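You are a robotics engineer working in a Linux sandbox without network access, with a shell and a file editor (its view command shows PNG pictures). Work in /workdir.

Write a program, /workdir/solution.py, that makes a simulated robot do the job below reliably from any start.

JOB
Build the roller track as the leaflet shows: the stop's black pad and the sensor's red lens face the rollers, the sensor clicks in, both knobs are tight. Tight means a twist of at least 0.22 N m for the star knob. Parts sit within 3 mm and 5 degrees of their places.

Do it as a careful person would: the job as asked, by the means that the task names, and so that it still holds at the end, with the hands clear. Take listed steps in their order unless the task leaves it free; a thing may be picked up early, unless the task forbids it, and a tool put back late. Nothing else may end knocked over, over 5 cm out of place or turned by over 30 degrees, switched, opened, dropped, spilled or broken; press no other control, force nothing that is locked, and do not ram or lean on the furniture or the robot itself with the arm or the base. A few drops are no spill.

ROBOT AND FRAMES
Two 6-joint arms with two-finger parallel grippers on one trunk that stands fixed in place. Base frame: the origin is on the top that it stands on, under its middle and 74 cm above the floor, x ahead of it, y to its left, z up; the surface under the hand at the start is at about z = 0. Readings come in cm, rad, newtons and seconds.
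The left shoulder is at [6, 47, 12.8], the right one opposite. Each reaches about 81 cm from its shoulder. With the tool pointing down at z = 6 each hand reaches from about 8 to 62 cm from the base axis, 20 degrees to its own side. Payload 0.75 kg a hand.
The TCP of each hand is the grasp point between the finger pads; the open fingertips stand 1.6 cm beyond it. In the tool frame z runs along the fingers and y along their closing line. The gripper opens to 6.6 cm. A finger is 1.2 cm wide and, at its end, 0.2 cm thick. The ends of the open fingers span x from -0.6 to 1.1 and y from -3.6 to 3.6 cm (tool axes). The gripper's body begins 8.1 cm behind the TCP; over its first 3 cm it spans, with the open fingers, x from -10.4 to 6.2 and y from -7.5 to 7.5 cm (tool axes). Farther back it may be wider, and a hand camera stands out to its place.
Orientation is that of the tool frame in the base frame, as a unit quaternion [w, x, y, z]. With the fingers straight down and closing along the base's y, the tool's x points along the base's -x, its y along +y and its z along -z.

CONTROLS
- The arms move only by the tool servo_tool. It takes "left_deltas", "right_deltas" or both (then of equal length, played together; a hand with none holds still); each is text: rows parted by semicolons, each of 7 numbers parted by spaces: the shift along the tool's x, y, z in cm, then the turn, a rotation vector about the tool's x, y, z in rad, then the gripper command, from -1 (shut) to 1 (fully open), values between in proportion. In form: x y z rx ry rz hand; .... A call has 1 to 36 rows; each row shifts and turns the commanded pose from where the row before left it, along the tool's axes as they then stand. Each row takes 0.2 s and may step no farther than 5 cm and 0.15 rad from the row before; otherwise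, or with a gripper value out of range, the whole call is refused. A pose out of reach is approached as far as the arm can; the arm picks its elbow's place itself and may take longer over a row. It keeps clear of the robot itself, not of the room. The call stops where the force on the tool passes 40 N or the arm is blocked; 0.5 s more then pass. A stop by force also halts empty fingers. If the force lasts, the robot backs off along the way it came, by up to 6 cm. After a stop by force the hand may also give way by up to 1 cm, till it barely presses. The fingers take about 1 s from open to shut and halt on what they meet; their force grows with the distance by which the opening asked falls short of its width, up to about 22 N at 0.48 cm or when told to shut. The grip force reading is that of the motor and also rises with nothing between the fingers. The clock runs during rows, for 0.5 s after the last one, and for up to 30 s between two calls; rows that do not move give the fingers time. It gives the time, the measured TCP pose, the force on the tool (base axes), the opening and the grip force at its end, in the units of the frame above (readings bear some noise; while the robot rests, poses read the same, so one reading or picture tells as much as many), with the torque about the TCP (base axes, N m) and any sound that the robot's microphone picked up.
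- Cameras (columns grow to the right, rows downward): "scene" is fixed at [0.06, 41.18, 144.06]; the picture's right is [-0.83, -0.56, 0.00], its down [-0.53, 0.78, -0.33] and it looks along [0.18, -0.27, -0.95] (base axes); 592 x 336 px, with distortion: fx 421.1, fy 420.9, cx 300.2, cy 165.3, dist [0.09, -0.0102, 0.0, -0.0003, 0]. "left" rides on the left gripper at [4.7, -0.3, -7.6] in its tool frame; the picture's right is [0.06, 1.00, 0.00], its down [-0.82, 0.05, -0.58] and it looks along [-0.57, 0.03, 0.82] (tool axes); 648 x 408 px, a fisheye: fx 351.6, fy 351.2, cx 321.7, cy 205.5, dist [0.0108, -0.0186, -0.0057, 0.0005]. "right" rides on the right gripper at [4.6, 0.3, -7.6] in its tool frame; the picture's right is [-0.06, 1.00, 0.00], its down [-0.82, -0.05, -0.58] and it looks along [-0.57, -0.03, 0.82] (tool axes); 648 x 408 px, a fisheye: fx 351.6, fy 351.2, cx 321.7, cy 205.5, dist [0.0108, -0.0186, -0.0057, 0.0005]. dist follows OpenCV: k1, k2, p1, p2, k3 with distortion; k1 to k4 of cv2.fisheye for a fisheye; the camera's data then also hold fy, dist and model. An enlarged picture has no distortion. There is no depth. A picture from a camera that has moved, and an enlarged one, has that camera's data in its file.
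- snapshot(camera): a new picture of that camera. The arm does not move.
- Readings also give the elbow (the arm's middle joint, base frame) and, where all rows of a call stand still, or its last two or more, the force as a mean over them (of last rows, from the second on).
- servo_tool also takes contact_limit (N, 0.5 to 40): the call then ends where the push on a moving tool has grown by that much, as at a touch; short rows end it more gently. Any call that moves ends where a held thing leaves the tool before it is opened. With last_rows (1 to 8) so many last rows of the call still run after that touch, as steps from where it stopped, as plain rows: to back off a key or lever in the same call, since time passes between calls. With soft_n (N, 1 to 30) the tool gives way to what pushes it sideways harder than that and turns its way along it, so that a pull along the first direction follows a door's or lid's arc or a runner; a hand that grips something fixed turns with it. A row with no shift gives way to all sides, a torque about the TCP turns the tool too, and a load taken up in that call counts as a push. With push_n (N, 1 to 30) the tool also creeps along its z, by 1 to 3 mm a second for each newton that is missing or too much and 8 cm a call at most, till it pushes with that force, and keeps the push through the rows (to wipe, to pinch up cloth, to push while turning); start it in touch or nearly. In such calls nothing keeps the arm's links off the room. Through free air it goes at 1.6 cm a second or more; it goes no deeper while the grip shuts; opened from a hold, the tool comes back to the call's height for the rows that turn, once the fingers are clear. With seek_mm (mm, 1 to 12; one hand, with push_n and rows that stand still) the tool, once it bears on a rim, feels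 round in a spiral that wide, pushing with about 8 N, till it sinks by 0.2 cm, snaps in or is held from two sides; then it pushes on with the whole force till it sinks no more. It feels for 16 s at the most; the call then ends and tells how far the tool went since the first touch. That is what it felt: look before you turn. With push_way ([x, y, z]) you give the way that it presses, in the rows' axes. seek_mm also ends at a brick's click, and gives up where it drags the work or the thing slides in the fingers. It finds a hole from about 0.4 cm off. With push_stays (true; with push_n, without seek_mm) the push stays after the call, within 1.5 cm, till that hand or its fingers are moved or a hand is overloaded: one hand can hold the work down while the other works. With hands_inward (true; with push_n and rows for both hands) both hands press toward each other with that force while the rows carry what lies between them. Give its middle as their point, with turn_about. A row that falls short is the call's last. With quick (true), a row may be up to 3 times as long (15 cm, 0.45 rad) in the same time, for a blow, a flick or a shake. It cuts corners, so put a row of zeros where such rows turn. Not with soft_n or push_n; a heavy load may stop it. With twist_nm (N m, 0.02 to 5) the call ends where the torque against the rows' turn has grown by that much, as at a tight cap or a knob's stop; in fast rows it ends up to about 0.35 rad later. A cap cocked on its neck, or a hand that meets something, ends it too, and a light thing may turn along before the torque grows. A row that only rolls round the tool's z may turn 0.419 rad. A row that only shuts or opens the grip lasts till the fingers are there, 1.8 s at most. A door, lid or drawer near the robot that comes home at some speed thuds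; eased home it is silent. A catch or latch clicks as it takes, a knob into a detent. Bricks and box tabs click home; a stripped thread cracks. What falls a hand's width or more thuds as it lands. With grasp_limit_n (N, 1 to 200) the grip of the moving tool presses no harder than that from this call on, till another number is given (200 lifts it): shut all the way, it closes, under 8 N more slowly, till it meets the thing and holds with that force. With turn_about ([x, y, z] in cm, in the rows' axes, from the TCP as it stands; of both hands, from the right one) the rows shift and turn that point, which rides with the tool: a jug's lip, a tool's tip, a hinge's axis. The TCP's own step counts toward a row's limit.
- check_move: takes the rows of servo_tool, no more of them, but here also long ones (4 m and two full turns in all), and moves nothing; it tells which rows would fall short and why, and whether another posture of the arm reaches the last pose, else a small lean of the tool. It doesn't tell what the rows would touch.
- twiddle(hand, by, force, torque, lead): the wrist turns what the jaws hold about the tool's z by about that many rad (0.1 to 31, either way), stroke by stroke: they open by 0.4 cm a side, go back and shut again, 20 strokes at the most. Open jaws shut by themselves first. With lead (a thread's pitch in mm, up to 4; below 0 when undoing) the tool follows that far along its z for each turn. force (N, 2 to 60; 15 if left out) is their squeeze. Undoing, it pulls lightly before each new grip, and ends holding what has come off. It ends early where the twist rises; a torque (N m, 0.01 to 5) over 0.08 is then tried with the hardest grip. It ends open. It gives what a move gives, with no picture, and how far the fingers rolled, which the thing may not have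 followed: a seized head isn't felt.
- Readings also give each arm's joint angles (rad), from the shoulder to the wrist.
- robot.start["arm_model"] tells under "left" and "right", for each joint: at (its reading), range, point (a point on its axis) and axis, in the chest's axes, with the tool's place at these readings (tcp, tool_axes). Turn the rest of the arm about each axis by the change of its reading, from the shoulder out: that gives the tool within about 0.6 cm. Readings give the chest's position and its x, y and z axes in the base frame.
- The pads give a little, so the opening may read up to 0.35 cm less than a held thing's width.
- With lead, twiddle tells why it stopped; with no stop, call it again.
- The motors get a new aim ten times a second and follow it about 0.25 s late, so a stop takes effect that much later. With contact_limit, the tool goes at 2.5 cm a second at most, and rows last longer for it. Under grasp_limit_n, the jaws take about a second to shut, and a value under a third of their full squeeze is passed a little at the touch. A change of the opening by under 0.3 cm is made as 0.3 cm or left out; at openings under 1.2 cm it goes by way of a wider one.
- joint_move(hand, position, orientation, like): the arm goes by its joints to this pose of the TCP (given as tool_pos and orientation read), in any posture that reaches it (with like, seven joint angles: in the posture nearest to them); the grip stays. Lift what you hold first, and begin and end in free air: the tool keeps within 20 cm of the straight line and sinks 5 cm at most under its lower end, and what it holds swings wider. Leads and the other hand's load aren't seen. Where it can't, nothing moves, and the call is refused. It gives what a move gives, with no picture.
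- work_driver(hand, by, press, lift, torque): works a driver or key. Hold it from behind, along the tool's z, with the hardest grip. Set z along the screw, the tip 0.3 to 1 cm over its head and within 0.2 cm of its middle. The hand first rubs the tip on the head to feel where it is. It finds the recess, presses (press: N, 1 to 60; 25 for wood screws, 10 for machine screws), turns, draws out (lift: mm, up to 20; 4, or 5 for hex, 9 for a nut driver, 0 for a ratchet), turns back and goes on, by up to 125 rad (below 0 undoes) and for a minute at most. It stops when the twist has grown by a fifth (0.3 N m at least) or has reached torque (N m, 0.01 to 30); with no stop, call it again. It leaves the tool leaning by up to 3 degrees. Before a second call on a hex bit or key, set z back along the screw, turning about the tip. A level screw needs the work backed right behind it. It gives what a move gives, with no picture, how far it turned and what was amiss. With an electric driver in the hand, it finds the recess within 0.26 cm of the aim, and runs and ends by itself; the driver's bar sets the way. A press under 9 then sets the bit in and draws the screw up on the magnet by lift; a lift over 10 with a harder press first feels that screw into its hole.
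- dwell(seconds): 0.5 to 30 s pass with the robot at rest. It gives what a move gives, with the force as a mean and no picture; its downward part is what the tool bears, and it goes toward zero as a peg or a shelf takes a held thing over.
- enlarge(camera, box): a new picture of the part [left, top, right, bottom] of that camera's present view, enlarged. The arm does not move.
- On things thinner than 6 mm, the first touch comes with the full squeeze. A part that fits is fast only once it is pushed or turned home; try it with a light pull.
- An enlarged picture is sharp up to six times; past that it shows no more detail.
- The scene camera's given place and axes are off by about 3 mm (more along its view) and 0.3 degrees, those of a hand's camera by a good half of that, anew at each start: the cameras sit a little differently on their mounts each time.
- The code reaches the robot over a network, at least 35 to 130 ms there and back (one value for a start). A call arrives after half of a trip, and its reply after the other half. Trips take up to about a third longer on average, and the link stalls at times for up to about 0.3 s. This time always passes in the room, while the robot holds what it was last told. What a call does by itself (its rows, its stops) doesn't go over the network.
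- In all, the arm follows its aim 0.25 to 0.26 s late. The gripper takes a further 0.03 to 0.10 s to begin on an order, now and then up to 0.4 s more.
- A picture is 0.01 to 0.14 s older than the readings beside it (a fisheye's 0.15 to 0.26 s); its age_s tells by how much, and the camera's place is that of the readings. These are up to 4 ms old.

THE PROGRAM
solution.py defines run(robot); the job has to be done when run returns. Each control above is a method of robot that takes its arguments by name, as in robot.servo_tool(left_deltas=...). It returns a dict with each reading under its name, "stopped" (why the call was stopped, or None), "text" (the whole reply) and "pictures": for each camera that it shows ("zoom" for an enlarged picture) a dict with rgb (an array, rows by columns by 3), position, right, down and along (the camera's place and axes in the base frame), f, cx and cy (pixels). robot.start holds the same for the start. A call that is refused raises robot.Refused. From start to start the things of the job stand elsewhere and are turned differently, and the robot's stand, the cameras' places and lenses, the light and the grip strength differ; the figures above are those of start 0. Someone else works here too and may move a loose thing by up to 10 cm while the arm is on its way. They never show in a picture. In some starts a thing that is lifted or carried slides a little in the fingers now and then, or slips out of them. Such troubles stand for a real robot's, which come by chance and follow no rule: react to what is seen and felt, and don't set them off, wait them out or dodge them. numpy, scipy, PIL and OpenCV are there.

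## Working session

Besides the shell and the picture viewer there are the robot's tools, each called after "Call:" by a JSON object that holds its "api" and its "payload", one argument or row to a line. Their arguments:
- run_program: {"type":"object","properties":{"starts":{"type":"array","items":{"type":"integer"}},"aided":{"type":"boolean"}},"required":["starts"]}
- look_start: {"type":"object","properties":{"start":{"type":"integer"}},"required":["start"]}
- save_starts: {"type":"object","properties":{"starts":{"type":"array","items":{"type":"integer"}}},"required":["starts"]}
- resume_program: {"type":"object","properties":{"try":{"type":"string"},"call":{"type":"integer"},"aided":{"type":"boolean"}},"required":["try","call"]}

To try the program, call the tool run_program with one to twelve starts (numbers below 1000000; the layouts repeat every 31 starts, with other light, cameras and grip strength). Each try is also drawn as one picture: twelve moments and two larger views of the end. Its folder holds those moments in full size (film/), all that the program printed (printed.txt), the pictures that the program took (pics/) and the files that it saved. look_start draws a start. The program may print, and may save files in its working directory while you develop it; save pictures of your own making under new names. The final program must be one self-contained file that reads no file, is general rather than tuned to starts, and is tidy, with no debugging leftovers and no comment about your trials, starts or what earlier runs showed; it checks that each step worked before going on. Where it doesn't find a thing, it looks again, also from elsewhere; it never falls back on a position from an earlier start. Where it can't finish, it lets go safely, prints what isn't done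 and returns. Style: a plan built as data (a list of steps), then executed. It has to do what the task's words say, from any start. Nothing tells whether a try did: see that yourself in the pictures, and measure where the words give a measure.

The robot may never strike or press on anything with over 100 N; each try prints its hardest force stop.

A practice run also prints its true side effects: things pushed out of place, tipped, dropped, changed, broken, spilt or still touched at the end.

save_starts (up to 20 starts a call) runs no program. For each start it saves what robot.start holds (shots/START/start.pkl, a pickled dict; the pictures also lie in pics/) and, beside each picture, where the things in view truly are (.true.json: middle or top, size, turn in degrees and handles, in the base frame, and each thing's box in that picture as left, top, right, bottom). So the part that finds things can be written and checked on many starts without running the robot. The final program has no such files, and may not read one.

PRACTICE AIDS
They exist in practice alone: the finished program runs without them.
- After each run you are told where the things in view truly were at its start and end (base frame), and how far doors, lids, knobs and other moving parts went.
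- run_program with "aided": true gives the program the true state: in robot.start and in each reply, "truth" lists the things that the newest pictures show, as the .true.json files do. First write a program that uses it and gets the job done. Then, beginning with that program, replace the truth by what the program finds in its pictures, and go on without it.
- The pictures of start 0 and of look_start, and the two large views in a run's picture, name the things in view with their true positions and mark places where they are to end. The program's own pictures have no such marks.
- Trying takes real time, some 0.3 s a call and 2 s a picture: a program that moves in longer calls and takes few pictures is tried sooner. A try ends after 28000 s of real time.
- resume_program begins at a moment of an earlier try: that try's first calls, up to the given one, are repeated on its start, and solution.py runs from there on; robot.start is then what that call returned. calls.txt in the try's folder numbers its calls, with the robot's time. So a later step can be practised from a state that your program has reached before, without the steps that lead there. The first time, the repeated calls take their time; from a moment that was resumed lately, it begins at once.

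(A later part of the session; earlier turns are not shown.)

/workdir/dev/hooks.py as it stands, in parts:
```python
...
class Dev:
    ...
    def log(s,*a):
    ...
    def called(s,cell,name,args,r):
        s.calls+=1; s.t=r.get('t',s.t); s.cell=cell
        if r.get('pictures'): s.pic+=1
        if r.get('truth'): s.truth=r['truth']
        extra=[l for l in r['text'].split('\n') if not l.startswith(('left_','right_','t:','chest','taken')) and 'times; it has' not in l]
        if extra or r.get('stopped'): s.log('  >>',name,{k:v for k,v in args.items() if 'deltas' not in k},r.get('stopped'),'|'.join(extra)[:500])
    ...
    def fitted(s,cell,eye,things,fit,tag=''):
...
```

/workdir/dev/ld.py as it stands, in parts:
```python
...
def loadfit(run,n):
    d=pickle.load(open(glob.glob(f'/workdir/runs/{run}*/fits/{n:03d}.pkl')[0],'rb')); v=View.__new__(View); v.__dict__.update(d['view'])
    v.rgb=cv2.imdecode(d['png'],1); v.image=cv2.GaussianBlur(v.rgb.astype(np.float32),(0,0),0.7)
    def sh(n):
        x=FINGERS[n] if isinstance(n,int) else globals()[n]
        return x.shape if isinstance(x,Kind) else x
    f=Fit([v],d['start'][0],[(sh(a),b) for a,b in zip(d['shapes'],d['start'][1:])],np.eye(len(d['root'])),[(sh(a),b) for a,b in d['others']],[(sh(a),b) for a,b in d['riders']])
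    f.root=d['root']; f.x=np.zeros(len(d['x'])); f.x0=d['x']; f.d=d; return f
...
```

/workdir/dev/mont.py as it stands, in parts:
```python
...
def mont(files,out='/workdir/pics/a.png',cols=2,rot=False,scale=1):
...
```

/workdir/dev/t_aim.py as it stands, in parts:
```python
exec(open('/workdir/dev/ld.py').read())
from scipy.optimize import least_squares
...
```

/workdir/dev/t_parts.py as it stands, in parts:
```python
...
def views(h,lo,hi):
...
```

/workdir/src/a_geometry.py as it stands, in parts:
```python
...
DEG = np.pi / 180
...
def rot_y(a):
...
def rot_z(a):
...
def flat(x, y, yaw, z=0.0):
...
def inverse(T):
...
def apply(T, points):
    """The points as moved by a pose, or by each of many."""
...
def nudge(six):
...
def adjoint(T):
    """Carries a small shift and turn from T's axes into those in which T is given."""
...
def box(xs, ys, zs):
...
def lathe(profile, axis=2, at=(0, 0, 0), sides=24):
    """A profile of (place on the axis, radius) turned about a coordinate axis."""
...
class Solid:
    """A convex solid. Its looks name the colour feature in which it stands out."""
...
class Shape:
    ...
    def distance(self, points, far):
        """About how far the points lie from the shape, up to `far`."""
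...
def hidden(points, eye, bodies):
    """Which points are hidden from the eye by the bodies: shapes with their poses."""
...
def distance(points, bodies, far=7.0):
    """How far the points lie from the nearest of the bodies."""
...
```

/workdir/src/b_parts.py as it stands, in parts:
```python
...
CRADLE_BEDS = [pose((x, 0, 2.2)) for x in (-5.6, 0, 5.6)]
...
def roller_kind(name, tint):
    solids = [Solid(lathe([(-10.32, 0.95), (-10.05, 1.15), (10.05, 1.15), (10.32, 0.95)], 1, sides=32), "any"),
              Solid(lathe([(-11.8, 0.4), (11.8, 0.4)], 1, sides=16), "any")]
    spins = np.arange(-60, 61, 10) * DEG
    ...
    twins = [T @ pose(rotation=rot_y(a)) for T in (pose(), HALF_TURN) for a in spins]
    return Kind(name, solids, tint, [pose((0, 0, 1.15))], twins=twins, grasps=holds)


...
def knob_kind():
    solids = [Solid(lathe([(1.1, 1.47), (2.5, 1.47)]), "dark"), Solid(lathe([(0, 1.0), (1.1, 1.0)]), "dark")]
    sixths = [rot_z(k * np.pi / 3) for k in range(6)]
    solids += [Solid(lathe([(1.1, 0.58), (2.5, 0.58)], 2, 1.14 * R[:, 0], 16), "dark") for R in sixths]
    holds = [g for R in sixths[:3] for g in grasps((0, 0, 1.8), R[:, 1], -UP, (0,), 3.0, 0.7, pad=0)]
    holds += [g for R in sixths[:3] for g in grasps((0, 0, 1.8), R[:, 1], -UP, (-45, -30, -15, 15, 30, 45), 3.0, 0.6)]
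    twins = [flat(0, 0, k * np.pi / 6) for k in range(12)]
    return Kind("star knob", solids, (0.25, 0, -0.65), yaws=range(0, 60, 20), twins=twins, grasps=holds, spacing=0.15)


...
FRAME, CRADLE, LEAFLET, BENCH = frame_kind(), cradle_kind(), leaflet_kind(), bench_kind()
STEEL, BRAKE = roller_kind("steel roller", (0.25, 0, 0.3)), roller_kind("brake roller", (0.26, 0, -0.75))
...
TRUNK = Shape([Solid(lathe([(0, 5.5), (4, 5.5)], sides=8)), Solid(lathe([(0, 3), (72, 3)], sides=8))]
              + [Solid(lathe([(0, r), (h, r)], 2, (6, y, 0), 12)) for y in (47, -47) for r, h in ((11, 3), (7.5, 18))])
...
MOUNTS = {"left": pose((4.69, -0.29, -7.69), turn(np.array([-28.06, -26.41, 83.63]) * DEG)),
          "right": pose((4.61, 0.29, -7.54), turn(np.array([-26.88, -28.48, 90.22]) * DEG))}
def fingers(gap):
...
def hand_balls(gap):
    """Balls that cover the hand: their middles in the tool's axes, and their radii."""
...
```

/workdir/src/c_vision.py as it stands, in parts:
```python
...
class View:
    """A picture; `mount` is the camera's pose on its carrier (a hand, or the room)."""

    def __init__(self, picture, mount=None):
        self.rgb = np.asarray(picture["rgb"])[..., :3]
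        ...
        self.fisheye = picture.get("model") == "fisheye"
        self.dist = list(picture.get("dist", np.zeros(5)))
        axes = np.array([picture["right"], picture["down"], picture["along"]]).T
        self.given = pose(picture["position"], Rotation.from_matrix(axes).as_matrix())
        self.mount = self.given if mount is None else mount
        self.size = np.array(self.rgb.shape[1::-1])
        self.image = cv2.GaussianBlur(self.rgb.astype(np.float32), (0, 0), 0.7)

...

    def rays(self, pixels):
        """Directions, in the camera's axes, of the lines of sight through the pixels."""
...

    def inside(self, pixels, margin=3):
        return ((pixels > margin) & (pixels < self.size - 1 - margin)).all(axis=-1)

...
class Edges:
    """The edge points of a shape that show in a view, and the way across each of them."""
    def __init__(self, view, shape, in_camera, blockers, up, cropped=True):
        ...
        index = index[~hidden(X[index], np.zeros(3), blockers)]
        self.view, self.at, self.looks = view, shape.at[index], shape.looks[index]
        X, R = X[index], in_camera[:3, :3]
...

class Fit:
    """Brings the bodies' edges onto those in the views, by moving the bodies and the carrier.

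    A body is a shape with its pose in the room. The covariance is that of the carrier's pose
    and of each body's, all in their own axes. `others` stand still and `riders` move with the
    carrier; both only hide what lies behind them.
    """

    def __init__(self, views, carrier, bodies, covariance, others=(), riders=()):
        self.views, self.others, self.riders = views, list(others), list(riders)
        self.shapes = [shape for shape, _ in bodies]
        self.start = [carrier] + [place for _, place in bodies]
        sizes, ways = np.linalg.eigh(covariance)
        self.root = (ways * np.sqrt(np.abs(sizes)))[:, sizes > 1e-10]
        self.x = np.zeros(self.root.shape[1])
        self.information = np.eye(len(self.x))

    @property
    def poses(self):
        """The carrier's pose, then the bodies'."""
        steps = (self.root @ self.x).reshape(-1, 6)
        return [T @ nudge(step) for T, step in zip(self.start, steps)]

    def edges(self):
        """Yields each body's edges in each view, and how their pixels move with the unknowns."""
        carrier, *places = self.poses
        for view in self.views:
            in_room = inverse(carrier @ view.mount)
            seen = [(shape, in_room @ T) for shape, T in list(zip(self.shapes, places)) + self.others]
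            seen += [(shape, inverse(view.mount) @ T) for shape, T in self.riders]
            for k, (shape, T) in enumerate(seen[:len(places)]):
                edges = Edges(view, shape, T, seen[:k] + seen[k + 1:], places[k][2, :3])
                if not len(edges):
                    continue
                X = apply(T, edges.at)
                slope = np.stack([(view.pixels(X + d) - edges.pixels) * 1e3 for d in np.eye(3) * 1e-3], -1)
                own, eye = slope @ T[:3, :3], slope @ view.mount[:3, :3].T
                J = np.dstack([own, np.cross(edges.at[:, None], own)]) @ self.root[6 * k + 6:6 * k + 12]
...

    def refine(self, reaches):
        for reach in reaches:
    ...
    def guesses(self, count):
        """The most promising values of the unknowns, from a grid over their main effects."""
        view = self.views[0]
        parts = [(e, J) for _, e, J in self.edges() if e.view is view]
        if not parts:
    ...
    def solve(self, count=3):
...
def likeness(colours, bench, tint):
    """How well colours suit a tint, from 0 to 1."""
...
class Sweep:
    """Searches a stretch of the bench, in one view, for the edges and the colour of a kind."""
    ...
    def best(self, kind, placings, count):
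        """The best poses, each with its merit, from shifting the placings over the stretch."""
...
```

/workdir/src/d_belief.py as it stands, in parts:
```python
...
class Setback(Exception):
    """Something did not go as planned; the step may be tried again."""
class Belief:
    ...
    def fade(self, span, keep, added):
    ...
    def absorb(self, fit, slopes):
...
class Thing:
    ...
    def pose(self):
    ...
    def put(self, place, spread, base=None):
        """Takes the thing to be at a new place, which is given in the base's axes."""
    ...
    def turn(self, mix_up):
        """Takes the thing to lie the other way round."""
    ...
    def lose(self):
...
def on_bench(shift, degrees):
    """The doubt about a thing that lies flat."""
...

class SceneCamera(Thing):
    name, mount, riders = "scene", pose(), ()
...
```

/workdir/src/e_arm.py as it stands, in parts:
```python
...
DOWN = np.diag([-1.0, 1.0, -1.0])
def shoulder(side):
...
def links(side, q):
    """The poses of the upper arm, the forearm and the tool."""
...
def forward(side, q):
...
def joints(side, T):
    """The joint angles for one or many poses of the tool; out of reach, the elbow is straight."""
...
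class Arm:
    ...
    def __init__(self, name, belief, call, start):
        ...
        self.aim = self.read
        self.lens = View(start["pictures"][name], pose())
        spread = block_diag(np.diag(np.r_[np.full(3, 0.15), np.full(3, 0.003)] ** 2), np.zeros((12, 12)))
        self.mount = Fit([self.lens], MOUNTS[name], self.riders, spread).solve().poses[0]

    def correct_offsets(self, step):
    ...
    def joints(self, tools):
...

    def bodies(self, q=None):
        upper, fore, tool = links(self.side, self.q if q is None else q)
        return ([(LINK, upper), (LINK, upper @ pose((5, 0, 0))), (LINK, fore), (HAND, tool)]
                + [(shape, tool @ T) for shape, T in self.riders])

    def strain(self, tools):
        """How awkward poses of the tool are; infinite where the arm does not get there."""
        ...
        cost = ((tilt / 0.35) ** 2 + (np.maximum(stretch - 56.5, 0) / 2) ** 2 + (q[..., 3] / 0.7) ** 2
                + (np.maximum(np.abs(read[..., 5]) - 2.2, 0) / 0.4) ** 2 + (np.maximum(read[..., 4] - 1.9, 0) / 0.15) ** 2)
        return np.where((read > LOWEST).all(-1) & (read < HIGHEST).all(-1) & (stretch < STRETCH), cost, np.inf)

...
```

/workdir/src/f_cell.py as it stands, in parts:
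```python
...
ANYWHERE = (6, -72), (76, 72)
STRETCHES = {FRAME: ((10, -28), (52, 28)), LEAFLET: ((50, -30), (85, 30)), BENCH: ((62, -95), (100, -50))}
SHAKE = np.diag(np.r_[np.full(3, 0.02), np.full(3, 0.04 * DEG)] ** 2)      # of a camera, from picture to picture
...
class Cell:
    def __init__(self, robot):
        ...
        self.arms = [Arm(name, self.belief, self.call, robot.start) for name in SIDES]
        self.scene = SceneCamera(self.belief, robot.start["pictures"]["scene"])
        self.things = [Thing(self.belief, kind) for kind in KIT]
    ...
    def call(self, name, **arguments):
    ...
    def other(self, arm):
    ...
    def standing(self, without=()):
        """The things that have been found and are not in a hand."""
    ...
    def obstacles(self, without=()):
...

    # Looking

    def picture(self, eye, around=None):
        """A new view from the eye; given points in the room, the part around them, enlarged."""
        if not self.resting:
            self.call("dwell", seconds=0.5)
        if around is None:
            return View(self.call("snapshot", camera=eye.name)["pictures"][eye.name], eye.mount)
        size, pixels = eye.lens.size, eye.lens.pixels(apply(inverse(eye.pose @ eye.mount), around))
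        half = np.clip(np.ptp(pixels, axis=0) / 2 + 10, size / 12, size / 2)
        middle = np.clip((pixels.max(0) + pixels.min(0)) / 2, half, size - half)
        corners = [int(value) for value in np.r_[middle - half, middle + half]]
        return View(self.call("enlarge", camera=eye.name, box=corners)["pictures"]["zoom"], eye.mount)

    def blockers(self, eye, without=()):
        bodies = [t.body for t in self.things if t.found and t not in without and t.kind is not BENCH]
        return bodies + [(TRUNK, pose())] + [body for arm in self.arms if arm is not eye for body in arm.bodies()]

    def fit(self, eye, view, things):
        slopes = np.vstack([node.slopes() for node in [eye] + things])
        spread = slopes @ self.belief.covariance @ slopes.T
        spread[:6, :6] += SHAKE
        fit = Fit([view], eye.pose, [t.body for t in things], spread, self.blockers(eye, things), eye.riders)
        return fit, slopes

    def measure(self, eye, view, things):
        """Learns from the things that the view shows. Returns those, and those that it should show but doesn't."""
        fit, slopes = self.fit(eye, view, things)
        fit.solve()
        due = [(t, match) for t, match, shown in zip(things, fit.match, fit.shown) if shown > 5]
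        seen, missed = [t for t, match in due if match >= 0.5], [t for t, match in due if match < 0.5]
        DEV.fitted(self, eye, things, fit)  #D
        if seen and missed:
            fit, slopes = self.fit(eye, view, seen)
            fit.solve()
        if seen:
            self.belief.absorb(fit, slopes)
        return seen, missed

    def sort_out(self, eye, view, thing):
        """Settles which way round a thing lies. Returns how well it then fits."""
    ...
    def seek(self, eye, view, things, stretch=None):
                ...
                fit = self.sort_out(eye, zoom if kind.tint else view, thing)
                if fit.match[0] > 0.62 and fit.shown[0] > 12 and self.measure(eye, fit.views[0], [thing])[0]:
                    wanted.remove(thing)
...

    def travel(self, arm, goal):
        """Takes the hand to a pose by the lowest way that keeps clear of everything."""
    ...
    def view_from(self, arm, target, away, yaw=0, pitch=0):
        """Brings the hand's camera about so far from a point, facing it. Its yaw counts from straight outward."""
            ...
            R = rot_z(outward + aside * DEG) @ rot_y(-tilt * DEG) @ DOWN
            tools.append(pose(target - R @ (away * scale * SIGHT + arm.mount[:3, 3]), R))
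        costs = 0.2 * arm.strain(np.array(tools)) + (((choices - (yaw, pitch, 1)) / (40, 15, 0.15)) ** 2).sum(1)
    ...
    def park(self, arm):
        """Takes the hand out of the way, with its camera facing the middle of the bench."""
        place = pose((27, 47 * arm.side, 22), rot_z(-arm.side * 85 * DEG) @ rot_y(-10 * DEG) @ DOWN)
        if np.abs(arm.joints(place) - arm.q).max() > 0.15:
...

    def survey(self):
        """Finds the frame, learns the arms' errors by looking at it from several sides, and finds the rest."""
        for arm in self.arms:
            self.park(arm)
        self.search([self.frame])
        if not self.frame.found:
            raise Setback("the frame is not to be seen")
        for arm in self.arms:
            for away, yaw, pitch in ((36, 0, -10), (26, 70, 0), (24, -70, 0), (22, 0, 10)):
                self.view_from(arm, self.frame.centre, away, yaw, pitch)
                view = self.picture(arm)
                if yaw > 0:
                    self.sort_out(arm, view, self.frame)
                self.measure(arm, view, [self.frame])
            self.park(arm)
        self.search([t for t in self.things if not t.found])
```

View /workdir/pics/a.png

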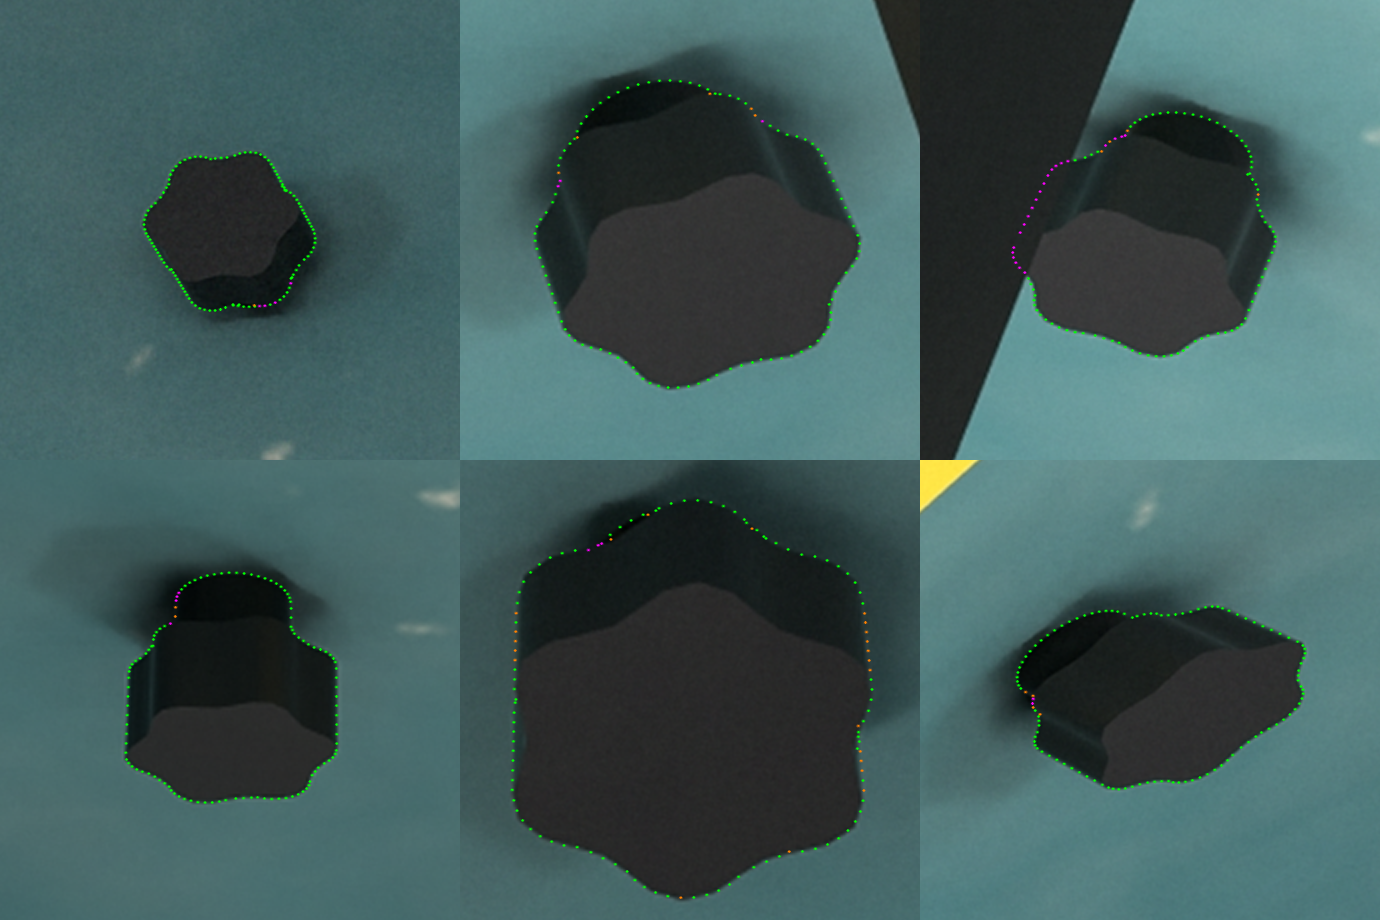

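```bash
cd /workdir; python3 - <<'E'
import re
def sub(p,*pairs):
    s=open(p).read()
    for a,b in zip(pairs[::2],pairs[1::2]):
        assert a in s,(p,a); s=s.replace(a,b)
    open(p,'w').write(s)
sub('src/b_parts.py','''    solids = [Solid(lathe([(1.1, 1.47), (2.5, 1.47)]), "dark"), Solid(lathe([(0, 1.0), (1.1, 1.0)]), "dark")]''','''    solids = [Solid(lathe([(1.1, 1.55), (2.5, 1.55)]), "black"), Solid(lathe([(0, 1.0), (1.1, 1.0)]), "black")]''',
'''[(1.1, 0.58), (2.5, 0.58)], 2, 1.14 * R[:, 0], 16), "dark")''','''[(1.1, 0.64), (2.5, 0.64)], 2, 1.15 * R[:, 0], 16), "black")''',
'(0,), 3.0, 0.7','(0,), 3.25, 0.7','45), 3.0, 0.6','45), 3.25, 0.6',
'''twins=twins, grasps=holds, spacing=0.15)''','''twins=twins,
                mix_ups=[flat(0, 0, 20 * DEG), flat(0, 0, -20 * DEG)], grasps=holds, spacing=0.15)''')
sub('src/c_vision.py','''    """A picture; `mount` is the camera's pose on its carrier (a hand, or the room)."""

    def __init__(self, picture, mount=None):''','''    """A picture with the lens that took it."""

    def __init__(self, picture):''',
'''        axes = np.array([picture["right"], picture["down"], picture["along"]]).T
        self.given = pose(picture["position"], Rotation.from_matrix(axes).as_matrix())
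        self.mount = self.given if mount is None else mount
''','',
'''        self.view, self.at, self.looks = view,''','''        self.view, self.at, self.looks = view,''')
s=open('src/c_vision.py').read()
a=s.index('    def rays(self'); b=s.index('    def inside(')
s=s[:a]+s[b:]
a=s.index('class Fit:'); b=s.index('    def refine(')
s=s[:a]+'''class Fit:
    """Brings the bodies' edges onto those in a view, by moving the bodies and the camera.

    A body is a shape with its pose in the room. The covariance is that of the camera's pose and
    of each body's, all in their own axes. `others` stand still and `riders` move with the camera;
    both only hide what lies behind them.
    """

    def __init__(self, view, camera, bodies, covariance, others=(), riders=()):
        self.view, self.others, self.riders = view, list(others), list(riders)
        self.shapes = [shape for shape, _ in bodies]
        self.start = [camera] + [place for _, place in bodies]
        sizes, ways = np.linalg.eigh(covariance)
        self.root = (ways * np.sqrt(np.abs(sizes)))[:, sizes > 1e-10]
        self.x = np.zeros(self.root.shape[1])
        self.information = np.eye(len(self.x))

    @property
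    def poses(self):
        """The camera's pose, then the bodies'."""
        steps = (self.root @ self.x).reshape(-1, 6)
        return [T @ nudge(step) for T, step in zip(self.start, steps)]

    def edges(self):
        """Yields each body's edges, and how their pixels move with the unknowns."""
        camera, *places = self.poses
        seen = [(shape, inverse(camera) @ T) for shape, T in list(zip(self.shapes, places)) + self.others] + self.riders
        for k, (shape, T) in enumerate(seen[:len(places)]):
            edges = Edges(self.view, shape, T, seen[:k] + seen[k + 1:], places[k][2, :3])
            if len(edges):
                X = apply(T, edges.at)
                slope = np.stack([(self.view.pixels(X + d) - edges.pixels) * 1e3 for d in np.eye(3) * 1e-3], -1)
                own = slope @ T[:3, :3]
                J = np.dstack([own, np.cross(edges.at[:, None], own)]) @ self.root[6 * k + 6:6 * k + 12]
                yield k, edges, J - np.dstack([slope, np.cross(X[:, None], slope)]) @ self.root[:6]

'''+s[b:]
s=s.replace('''        view = self.views[0]
        parts = [(e, J) for _, e, J in self.edges() if e.view is view]''','''        view, parts = self.view, [(e, J) for _, e, J in self.edges()]''')
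open('src/c_vision.py','w').write(s)
s=open('src/d_belief.py').read()
s=s[:s.index('class SceneCamera')]+'''class Camera(Thing):
    """The scene camera, or the one on an arm; that one learns how it sits from the fingers in its picture."""

    def __init__(self, belief, name, picture, arm=None):
        super().__init__(belief, None)
        self.name, self.lens = name, View(picture)
        if arm:
            spread = block_diag(np.diag(np.r_[np.full(3, 0.15), np.full(3, 0.003)] ** 2), np.zeros((12, 12)))
            fit = Fit(self.lens, MOUNTS[name], fingers(arm.gap), spread).solve()
            self.put(fit.poses[0], np.r_[0.03, 0.02, 0.04, np.full(3, 0.1 * DEG)], arm)
            belief.fade(self.span, 1, fit.root[:6] @ np.linalg.solve(fit.information, fit.root[:6].T))
        else:
            axes = Rotation.from_matrix(np.array([picture["right"], picture["down"], picture["along"]]).T).as_matrix()
            self.put(pose(picture["position"], axes), np.r_[0.4, 0.4, 0.7, np.full(3, 0.35 * DEG)])

    @property
    def riders(self):
        return [(shape, inverse(self.local) @ T) for shape, T in fingers(self.base.gap)] if self.base else []

    def pixels(self, view, points):
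        return view.pixels(apply(inverse(self.pose), points))

    def shows(self, view, points, margin=3):
        return (apply(inverse(self.pose), points)[:, 2] > 1) & view.inside(self.pixels(view, points), margin)
'''
open('src/d_belief.py','w').write(s)
sub('src/e_arm.py','''        self.lens = View(start["pictures"][name], pose())
        spread = block_diag(np.diag(np.r_[np.full(3, 0.15), np.full(3, 0.003)] ** 2), np.zeros((12, 12)))
        self.mount = Fit([self.lens], MOUNTS[name], self.riders, spread).solve().poses[0]
''','''        self.camera = Camera(belief, name, start["pictures"][name], self)
''','''    @property
    def riders(self):
        return fingers(self.gap)

''','','''    def bodies(self, q=None):
        upper, fore, tool = links(self.side, self.q if q is None else q)''','''    def bodies(self):
        upper, fore, tool = links(self.side, self.q)''','for shape, T in self.riders])','for shape, T in fingers(self.gap)])',
'''+ (np.maximum(read[..., 4] - 1.9, 0) / 0.15) ** 2)''','''+ (np.maximum(read[..., 4] - 1.9, 0) / 0.15) ** 2
                + (np.minimum(q[..., 1], 0) / 0.2) ** 2)''',
'''    @property
    def grip(self):''','''    def take_aim(self):
        """Gives the arm its present pose as a command, so that what it aims at is known again."""
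        tool = forward(self.side, self.read)
        self.aim = self.read
        self.call("joint_move", hand=self.name, position=tool[:3, 3].tolist(), like=np.insert(self.read, 2, 0).tolist(),
                  orientation=np.roll(Rotation.from_matrix(tool[:3, :3]).as_quat(), 1).tolist())

    @property
    def grip(self):''',
'''    def strain(self, tools):''','''    def elbows(self, tools):
        """The two ends of the elbow, for many poses of the tool."""
        q = self.joints(tools)
        upper = Rotation.from_euler("ZY", q[:, :2] * (-self.side, 1)).as_matrix()
        return shoulder(self.side) + box((0, 6), (0,), (29,)) @ upper.transpose(0, 2, 1)

    def strain(self, tools):''')
s=open('src/f_cell.py').read()
a=s.index('    # Looking'); b=s.index('    def travel(')
s=s[:a]+'''    # Looking

    def picture(self, camera, around=None):
        """A new view from the camera; given points in the room, the part around them, enlarged."""
        if not self.resting:
            self.call("dwell", seconds=0.5)
        if around is None:
            return View(self.call("snapshot", camera=camera.name)["pictures"][camera.name])
        size, pixels = camera.lens.size, camera.pixels(camera.lens, around)
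        half = np.clip(np.ptp(pixels, axis=0) / 2 + 12, size / 12, size / 2)
        middle = np.clip((pixels.max(0) + pixels.min(0)) / 2, half, size - half)
        corners = [int(value) for value in np.r_[middle - half, middle + half]]
        return View(self.call("enlarge", camera=camera.name, box=corners)["pictures"]["zoom"])

    def blockers(self, camera, without=(), own_fingers=True):
        """All that may hide something from the camera."""
        bodies = [t.body for t in self.things if t.found and t not in without and t.kind is not BENCH]
        bodies += [(TRUNK, pose())] + [body for arm in self.arms if arm is not camera.base for body in arm.bodies()]
        return bodies + [(shape, camera.pose @ T) for shape, T in camera.riders if own_fingers]

    def in_sight(self, camera, view, points, without=()):
        return camera.shows(view, points) & ~hidden(points, camera.pose[:3, 3], self.blockers(camera, without))

    def fit(self, camera, view, things):
        slopes = np.vstack([node.slopes() for node in [camera] + things])
        spread = slopes @ self.belief.covariance @ slopes.T
        spread[:6, :6] += SHAKE
        others = self.blockers(camera, things, own_fingers=False)
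        return Fit(view, camera.pose, [t.body for t in things], spread, others, camera.riders), slopes

    def measure(self, camera, view, things):
        """Learns from the things that the view shows. Returns those, and those that it should show but doesn't."""
        fit, slopes = self.fit(camera, view, things)
        fit.solve()
        due = [(t, match) for t, match, shown in zip(things, fit.match, fit.shown) if shown > 5]
        seen, missed = [t for t, match in due if match >= 0.5], [t for t, match in due if match < 0.5]
        DEV.fitted(self, camera, things, fit)  #D
        if seen and missed:
            fit, slopes = self.fit(camera, view, seen)
            fit.solve()
        if seen:
            self.belief.absorb(fit, slopes)
        return seen, missed

    def sort_out(self, camera, view, thing):
        """Settles which way round a thing lies, and returns the fit of that way."""
        fits = []
        for mix_up in [pose()] + thing.kind.mix_ups:
            fit, _ = self.fit(camera, view, [thing])
            fit.start[1], fit.root = fit.start[1] @ mix_up, block_diag(np.eye(6), adjoint(inverse(mix_up))) @ fit.root
            fits.append((fit.solve(), mix_up))
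        fit, mix_up = max(fits, key=lambda pair: pair[0].score)
        if len(fits) > 1: DEV.log("sort", thing.kind.name, ["%.1f/%.2f" % (f.score, f.match[0]) for f, _ in fits])  #D
        thing.turn(mix_up)
        return fit

    def outline(self, things):
        return np.vstack([apply(t.pose, t.kind.skin) for t in things])

    # Finding

    def bench_colour(self, camera, view):
        points = box(range(8, 70, 3), range(-60, 61, 3), (0,))
        points = points[self.in_sight(camera, view, points)]
        return np.median(view.colours(camera.pixels(view, points)), axis=0) if len(points) else np.full(3, 100.0)

    def candidates(self, camera, view, kind, stretch, eager):
        """Yields places where a thing of the kind may be: a base, a pose on it, and the doubt about that."""
        if kind in (STEEL, BRAKE):
            bench = self.bench_colour(camera, view)
            for cradle, bed in itertools.product([t for t in self.standing() if t.kind is CRADLE], CRADLE_BEDS):
                colours = view.colours(camera.pixels(view, apply(cradle.pose @ bed, kind.core)))
                suits = {k: likeness(colours, bench, k.tint).mean() for k in (STEEL, BRAKE)}
                if max(suits, key=suits.get) is kind:
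                    DEV.log("tint", kind.name, np.array(list(suits.values())))  #D
                    yield cradle, bed, np.r_[0.08, 0.3, 0.03, 0.003, 0, 0.008]
            if not eager:
                return
        placings = [flat(0, 0, yaw * DEG) @ rest for rest in kind.rests for yaw in kind.yaws]
        sweep = Sweep(view, camera.pose, *(stretch or STRETCHES.get(kind, ANYWHERE)), self.blockers(camera))
        for merit, place in sweep.best(kind, placings, 4):
            DEV.log("sweep", camera.name, kind.name, "%.2f" % merit, place[:2, 3])  #D
            if merit > (0.2 if not kind.tint else 0.4 if eager else 0.5):
                yield None, place, on_bench(0.8, min(40 / kind.shape.radius, 12))

    def seek(self, camera, view, things, stretch=None, eager=False):
        """Looks in a view for things whose places are unknown, and makes sure of each in an enlarged picture."""
        zoom = None
        for kind in dict.fromkeys(t.kind for t in things):
            wanted = [t for t in things if t.kind is kind and not t.found]
            for base, place, spread in self.candidates(camera, view, kind, stretch, eager) if wanted else ():
                thing, others = wanted[0], self.obstacles()
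                thing.put(place, spread, base)
                if kind.tint:
                    core, outline = apply(thing.pose, kind.core), self.outline([base or thing])
                    shown = self.in_sight(camera, view, outline, [base, thing] + [t for t in self.things if base and t.base is base])
                    if distance(core, others).min() < 0 or shown.mean() < (0.5 if eager else 0.75):
                        thing.lose()
                        continue
                    if not (zoom and camera.shows(zoom, outline, 12).all()):
                        zoom = self.picture(camera, outline)
                fit = self.sort_out(camera, zoom if kind.tint else view, thing)
                if fit.match[0] > (0.62 if eager else 0.72) and fit.shown[0] > 12 and self.measure(camera, fit.view, [thing])[0]:
                    wanted.remove(thing)
                    if not wanted:
                        break
                else:
                    DEV.fitted(self, camera, [thing], fit, "no")  #D
                    thing.lose()

    def vantages(self):
        """Yields the hands' cameras, placed for one look at the bench after another, and then the scene camera."""
        for target, yaw in (((42, 32, 0), 0), ((48, 15, 0), 30), ((38, 48, 0), -20), ((58, 35, 0), -30), ((25, 8, 0), 0)):
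            for arm in self.arms:
                self.park(self.other(arm))
                self.view_from(arm, np.multiply(target, (1, arm.side, 1)), 38, yaw * arm.side)
                yield arm.camera
        yield self.scene

    def search(self, things):
        """Looks from one place after another till the things are found, more eagerly as time goes on."""
        for count, camera in enumerate(itertools.chain(self.vantages(), self.vantages())):
            self.seek(camera, self.picture(camera), things, eager=count > 7)
            if all(t.found for t in things):
                return
        DEV.log("NOT FOUND", [t.kind.name for t in things if not t.found])  #D

    # Getting about

    def clearance(self, arm, tools, gap, without=(), loaded=True):
        """How much room the elbow, the hand and what it holds have at each of the poses."""
        tools, (points, radii) = np.array(tools), hand_balls(gap)
        if arm.held and loaded:
            points = np.vstack([points, apply(arm.held.local, arm.held.kind.skin)])
        radii = np.r_[radii, np.zeros(len(points) - len(radii)), 6, 6]
        bodies = self.obstacles(without) + (self.other(arm).bodies() if loaded else [])
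        return (distance(np.hstack([apply(tools, points), arm.elbows(tools)]), bodies, 8.5) - radii).min(axis=1)

'''+s[b:]
s=s.replace('SceneCamera(self.belief, robot','Camera(self.belief, "scene", robot').replace('arm.mount[:3, 3]','arm.camera.local[:3, 3]')
s=s.replace('''pose((27, 47 * arm.side, 22), rot_z(-arm.side * 85 * DEG) @ rot_y(-10 * DEG) @ DOWN)''','''pose((33, 45 * arm.side, 22), rot_z(-arm.side * 92 * DEG) @ rot_y(-10 * DEG) @ DOWN)''')
a=s.index('    def survey(')
s=s[:a]+'''    def survey(self):
        """Finds the frame, learns the arms' errors by looking at it from several sides, and finds the rest."""
        for arm in self.arms:
            arm.take_aim()
            self.park(arm)
        self.seek(self.scene, self.picture(self.scene), [self.frame])
        if not self.frame.found:
            self.search([self.frame])
        if not self.frame.found:
            raise Setback("the frame is not to be seen")
        for arm in self.arms:
            for away, yaw, pitch in ((36, 0, -10), (26, 70, 0), (24, -70, 0), (22, 0, 10)):
                self.view_from(arm, self.frame.centre, away, yaw, pitch)
                view = self.picture(arm.camera)
                if yaw > 0:
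                    self.sort_out(arm.camera, view, self.frame)
                self.measure(arm.camera, view, [self.frame])
            self.park(arm)
        self.search([t for t in self.things if not t.found])
'''
open('src/f_cell.py','w').write(s)
sub('dev/hooks.py','fit.views[0]','fit.view',"'chest','taken')) and","'chest','taken')) and 'joints allow' not in l and")
sub('dev/ld.py','Fit([v],','Fit(v,','f.views[0]','f.view')
open('dev/sub.py','w').write('''def sub(p,*pairs):
    p='/workdir/'+p; s=open(p).read()
    for a,b in zip(pairs[::2],pairs[1::2]):
        assert s.count(a)>=1,(p,a); s=s.replace(a,b)
    open(p,'w').write(s)
def cut(p,a,b,new):
    p='/workdir/'+p; s=open(p).read(); i=s.index(a); j=s.index(b,i) if b else len(s); open(p,'w').write(s[:i]+new+s[j:])
''')
E
python3 dev/build.py
```

```text
1315 lines
```

Call:
{"api": "run_program", "payload": {
  "starts": [2],
  "aided": true
}}

```text
start 2: the program ran to its end; ended at 281 s after 111 calls; force stops 0; side effects: none; picture: runs/011_start2/film.png
truly, at the start (base frame, cm): track frame middle [29.1, 2.5, 3.2], turned -89.0 degrees; steel roller middle [32.1, 35.8, 2.2], turned -85.0 degrees; steel roller middle [28.3, -23.0, 2.2], turned -96.0 degrees; steel roller middle [33.1, 24.6, 2.2], turned -85.0 degrees; steel roller middle [27.3, -34.1, 2.2], turned -96.0 degrees; brake roller middle [32.6, 30.2, 2.2], turned -85.0 degrees; brake roller middle [27.8, -28.5, 2.2], turned -96.0 degrees; end stop middle [38.6, -41.2, 2.5], turned 92.0 degrees; guide rail middle [50.8, 29.0, 0.8], turned -84.0 degrees; guide rail middle [48.7, -12.4, 0.8], turned -98.0 degrees; star knob middle [34.7, 47.3, 1.3], turned 57.0 degrees; star knob middle [60.6, 30.1, 1.3],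 turned -120.0 degrees; photo sensor middle [47.8, -35.2, 1.0], turned 100.0 degrees; roller cradle middle [27.8, -28.6, 1.3], turned -96.0 degrees; roller cradle middle [32.6, 30.1, 1.3], turned -85.0 degrees; leaflet middle [67.7, 1.2, 13.3], turned -89.0 degrees
truly, at the end (base frame, cm): track frame middle [29.1, 2.5, 3.2], turned -89.0 degrees; steel roller middle [32.1, 35.8, 2.2], turned -85.0 degrees; steel roller middle [28.3, -23.0, 2.2], turned -96.0 degrees; steel roller middle [33.1, 24.6, 2.2], turned -85.0 degrees; steel roller middle [27.3, -34.1, 2.2], turned -96.0 degrees; brake roller middle [32.6, 30.2, 2.2], turned -85.0 degrees; brake roller middle [27.8, -28.5, 2.2], turned -96.0 degrees; end stop middle [38.6, -41.2, 2.5], turned 92.0 degrees; guide rail middle [50.8, 29.0, 0.8], turned -84.0 degrees; guide rail middle [48.7, -12.4, 0.8], turned -98.0 degrees; star knob middle [34.7, 47.3, 1.3], turned 57.0 degrees; star knob middle [60.6, 30.1, 1.3], turned -120.0 degrees; photo sensor middle [47.8, -35.2, 1.0], turned 100.0 degrees; roller cradle middle [27.8, -28.6, 1.3], turned -96.0 degrees; roller cradle middle [32.6, 30.1, 1.3], turned -85.0 degrees
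```

```bash
cd /workdir; grep -v -e travel -e sweep runs/011_start2/dev.log | cut -c1-150 | awk 'NR<48 || /off|real|NOT|   [a-z]/' | head -90; python3 dev/t_aim.py 011_start2
```

```text
7|14 sort frame ['22.2/0.46', '10.2/0.43']
7|14 fit#1 no scene z x1.7 frame m0.46 n412 d1.26/0.7 e[ -2.5  -19.25   0.  ]
43|107 sort frame ['240.3/0.72', '339.0/0.91']
43|107 fit#2  left z x1.6 frame m0.91 n662 d0.69/2.4 e[-0.08 -0.67  0.  ]
46|112 fit#3  left  x2.0 frame m0.93 n374 d0.34/0.2 e[-0.09  0.15  0.  ]
49|119 sort frame ['213.8/0.94', '183.8/0.80']
49|119 fit#4  left  x1.6 frame m0.94 n399 d0.20/0.2 e[-0.45  0.23  0.  ]
53|129 fit#5  left  x1.3 frame m0.93 n369 d0.14/0.0 e[-0.32  0.22  0.  ]
56|135 fit#6  left  x1.1 frame m0.92 n380 d0.05/0.1 e[-0.39  0.25  0.  ]
60|147 fit#7  right  x1.6 frame m0.90 n418 d3.52/5.6 e[-0.4   0.23  0.  ]
63|152 sort frame ['207.6/0.93', '176.1/0.86']
63|152 fit#8  right  x1.8 frame m0.93 n392 d0.38/0.2 e[-0.27  0.31  0.  ]
66|161 fit#9  right  x1.1 frame m0.94 n332 d0.10/0.2 e[ 0.09  0.48 -0.  ]
69|166 fit#10  right  x0.7 frame m0.91 n432 d0.06/0.0 e[ 0.09  0.47 -0.  ]
73|178 fit#11  left  x0.4 leaflet m0.88 n56 d0.20/0.5 
74|178 fit#12  left z x1.9 guide rail m0.99 n406 d0.67/0.8 e[-0.8   0.5  -0.02]
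74|178 sort star knob ['22.6/0.85', '24.8/0.86', '23.0/0.87']
74|178 fit#13  left z x0.2 star knob m0.86 n54 d0.10/0.1 e[-0.3   0.8  -0.05]
75|178 sort star knob ['61.3/0.86', '62.3/0.86', '61.1/0.87']
75|178 fit#14  left z x1.1 star knob m0.86 n136 d0.29/2.6 e[-0.5   0.4  -0.05]
79|195 fit#15  right  x0.8 bench m0.98 n56 d0.27/0.3 
80|195 sort end stop ['230.3/0.97', '104.8/0.72']
80|195 fit#16  right z x2.2 end stop m0.97 n411 d0.89/1.0 e[1.41 0.05 0.  ]
80|195 sort sensor ['34.2/0.91', '25.3/0.78']
80|195 fit#17  right z x0.6 sensor m0.91 n67 d0.38/5.2 e[0.8 0.4 0. ]
89|223 fit#18  right z x0.9 guide rail m0.98 n321 d0.19/1.1 e[ 0.3   0.4  -0.02]
94|237 fit#19  left z x1.1 cradle m0.73 n490 d0.35/0.2 e[-0.6  0.4  0. ]
94|237 tint brake roller [0.03 0.49]
94|237 fit#20  left z x0.9 brake roller m0.85 n113 d0.07/0.1 e[-0.29  0.49 -0.  ]
94|237 tint steel roller [0.26 0.14]
94|237 fit#21  left z x0.7 steel roller m0.95 n82 d0.07/0.0 e[-0.21  0.52 -0.  ]
94|237 tint steel roller [0.71 0.15]
94|237 fit#22  left z x0.8 steel roller m0.92 n152 d0.07/0.0 e[-0.35  0.47 -0.  ]
98|250 tint brake roller [0.   0.33]
98|250 tint brake roller [0.   0.33]
98|250 tint brake roller [0.   0.32]
102|260 tint brake roller [0.11 0.42]
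102|260 tint brake roller [0.2  0.24]
102|260 tint steel roller [0.8  0.05]
106|270 tint brake roller [0.   0.33]
106|270 tint brake roller [0.   0.22]
106|270 tint brake roller [0.   0.23]
111|280 fit#23  left z x1.4 cradle m0.71 n560 d0.42/1.9 e[0.7 0.6 0. ]
111|280 tint brake roller [0.08 0.68]
111|280 tint brake roller [0.05 0.78]
111|280 fit#24  left z x0.6 brake roller m0.63 n180 d0.06/0.0 e[0.51 0.13 0.  ]
111|280 tint steel roller [0.81 0.08]
111|280 left off [-0.01  0.21  0.23 -2.08  0.56 -2.29] sd [0.14 0.15 0.2  0.09 0.14 0.26] sag [ 0.06 -0.75 -0.36  0.14 -0.1   0.18] fr [0.31 0.3  0.44
111|280 right off [-0.16 -0.05  0.1   2.12 -1.92 -5.07] sd [0.13 0.18 0.29 0.1  0.18 0.29] sag [-0.19 -0.77 -0.44 -0.09  0.05 -0.18] fr [0.42 0.29 0.3
111|280    frame [29.24  2.88  3.26] -89 e[ 0.11  0.38 -0.  ]
111|280    cradle [32.32 30.69  1.3 ] 96 e[-0.28  0.59 -0.  ]
111|280    cradle [ 28.31 -28.35   1.3 ] 85 e[0.51 0.25 0.  ]
111|280    brake roller [32.33 30.73  2.19] 96 e[-0.27  0.53 -0.01]
111|280    brake roller [ 28.35 -28.34   2.2 ] 85 e[ 0.55  0.16 -0.  ]
111|280    steel roller [32.9  25.16  2.2 ] 96 e[-0.2   0.56 -0.  ]
111|280    steel roller [31.76 36.31  2.19] 96 e[-0.34  0.51 -0.01]
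111|280    steel roller [ 27.85 -33.92   2.2 ] 85 e[ 0.55  0.18 -0.  ]
111|280    steel roller [ 28.82 -22.72   2.2 ] 85 e[0.52 0.28 0.  ]
111|280    leaflet [68.09  1.99 13.25] 2 
111|280    bench [17.81  5.02 49.99] 0 
111|280    guide rail [50.66 29.71  0.78] 97 e[-0.14  0.71 -0.02]
111|280    guide rail [ 48.99 -11.81   0.78] 83 e[ 0.29  0.59 -0.02]
111|280    end stop [ 39.12 -40.8    2.5 ] 92 e[0.52 0.4  0.  ]
111|280    sensor [ 48.35 -34.72   1.  ] 100 e[0.55 0.48 0.  ]
111|280    star knob [60.39 30.94  1.25] 60 e[-0.21  0.84 -0.05]
111|280    star knob [34.28 47.96  1.25] 57 e[-0.42  0.66 -0.05]
111|280 real 307s cpu 31s pics 35
011_start2 left slack0 [-0.08 -0.23  1.22 -0.32 -0.74  0.09] dsag [ 0.   -0.24 -0.17 -0.33 -0.32  0.45] dfr [-0.03 -0.41  0.13 -0.03 -0.08  0.08] rms [0.12 0.24 0.13 0.11 0.13 0.17]
   read0 [34.37  7.92 24.98] [ 1.02  0.88 -0.49] cmd0 [34.5   8.04 24.57] [ 1.4   0.78 -0.23]
011_start2 right slack0 [ 0.04  0.01  0.43 -0.18 -0.5   0.28] dsag [-0.   -0.33 -0.11 -0.11 -0.44  0.54] dfr [ 0.06 -0.49  0.13 -0.01 -0.14  0.02] rms [0.1  0.21 0.18 0.14 0.18 0.2 ]
   read0 [ 29.46 -19.69  28.56] [-0.64  0.7   0.2 ] cmd0 [ 29.53 -19.66  28.33] [-0.72  0.53 -0.08]
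```

```bash
cd /workdir; ls runs/011_start2/pics | grep png | tr '\n' ' '; grep sweep runs/011_start2/dev.log | head -32 | cut -c1-70 | paste - - ; python3 - <<'E'
import sys,glob; sys.path.insert(0,'/workdir/dev')
from mont import mont
F=[f for f in sorted(glob.glob('/workdir/runs/011_start2/pics/*.png')) if 'zoom' not in f and '000_' not in f]
mont([F[0],F[1],F[2],F[17],F[18],F[19]],cols=3,scale=.75)
E
```

```text
000_left.png 000_right.png 000_scene.png 008_scene.png 009_zoom.png 013_left.png 019_right.png 025_left.png 031_right.png 037_left.png 043_right.png 048_left.png 053_right.png 058_left.png 060_zoom.png 063_left.png 067_left.png 072_left.png 075_left.png 080_right.png 084_right.png 088_right.png 091_right.png 096_left.png 097_zoom.png 098_zoom.png 104_right.png 105_zoom.png 110_left.png 115_right.png 116_zoom.png 121_left.png 122_zoom.png 127_right.png 132_left.png 136_right.png 141_left.png 142_zoom.png 6|14 sweep scene frame 0.52 [ 28. -19.]	7|14 sweep scene frame 0.40 [48.   4.5]
7|14 sweep scene frame 0.40 [29.5  6. ]	7|14 sweep scene frame 0.40 [48. -3.]
10|21 sweep left frame 0.46 [28.   2.5]	10|21 sweep left frame 0.42 [20.5  2. ]
10|21 sweep left frame 0.41 [49.5 10. ]	10|21 sweep left frame 0.40 [51. -1.]
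14|32 sweep right frame 0.42 [48. -5.]	14|32 sweep right frame 0.42 [ 20.5 -20. ]
14|32 sweep right frame 0.41 [ 47.5 -15. ]	14|32 sweep right frame 0.40 [ 28.5 -21. ]
18|44 sweep left frame 0.38 [47.5  7.5]	18|44 sweep left frame 0.35 [28.5  4.5]
18|44 sweep left frame 0.34 [ 36.  -19.5]	18|44 sweep left frame 0.33 [37. 25.]
22|56 sweep right frame 0.45 [49.   1.5]	22|56 sweep right frame 0.42 [ 35. -20.]
22|56 sweep right frame 0.40 [49.  -6.5]	22|56 sweep right frame 0.36 [30.5  3. ]
26|68 sweep left frame 0.35 [22.5  2. ]	26|68 sweep left frame 0.33 [51. 14.]
26|68 sweep left frame 0.33 [29.5  3. ]	26|68 sweep left frame 0.30 [32.5  9.5]
30|80 sweep right frame 0.41 [ 18. -20.]	30|80 sweep right frame 0.38 [ 25.5 -21.5]
30|80 sweep right frame 0.32 [ 47.5 -18. ]	30|80 sweep right frame 0.30 [ 11.5 -16. ]
34|90 sweep left frame 0.42 [50.5 -5.5]	34|90 sweep left frame 0.40 [50.  7.]
34|90 sweep left frame 0.39 [31.  9.]	34|90 sweep left frame 0.38 [ 52.  -15.5]
```

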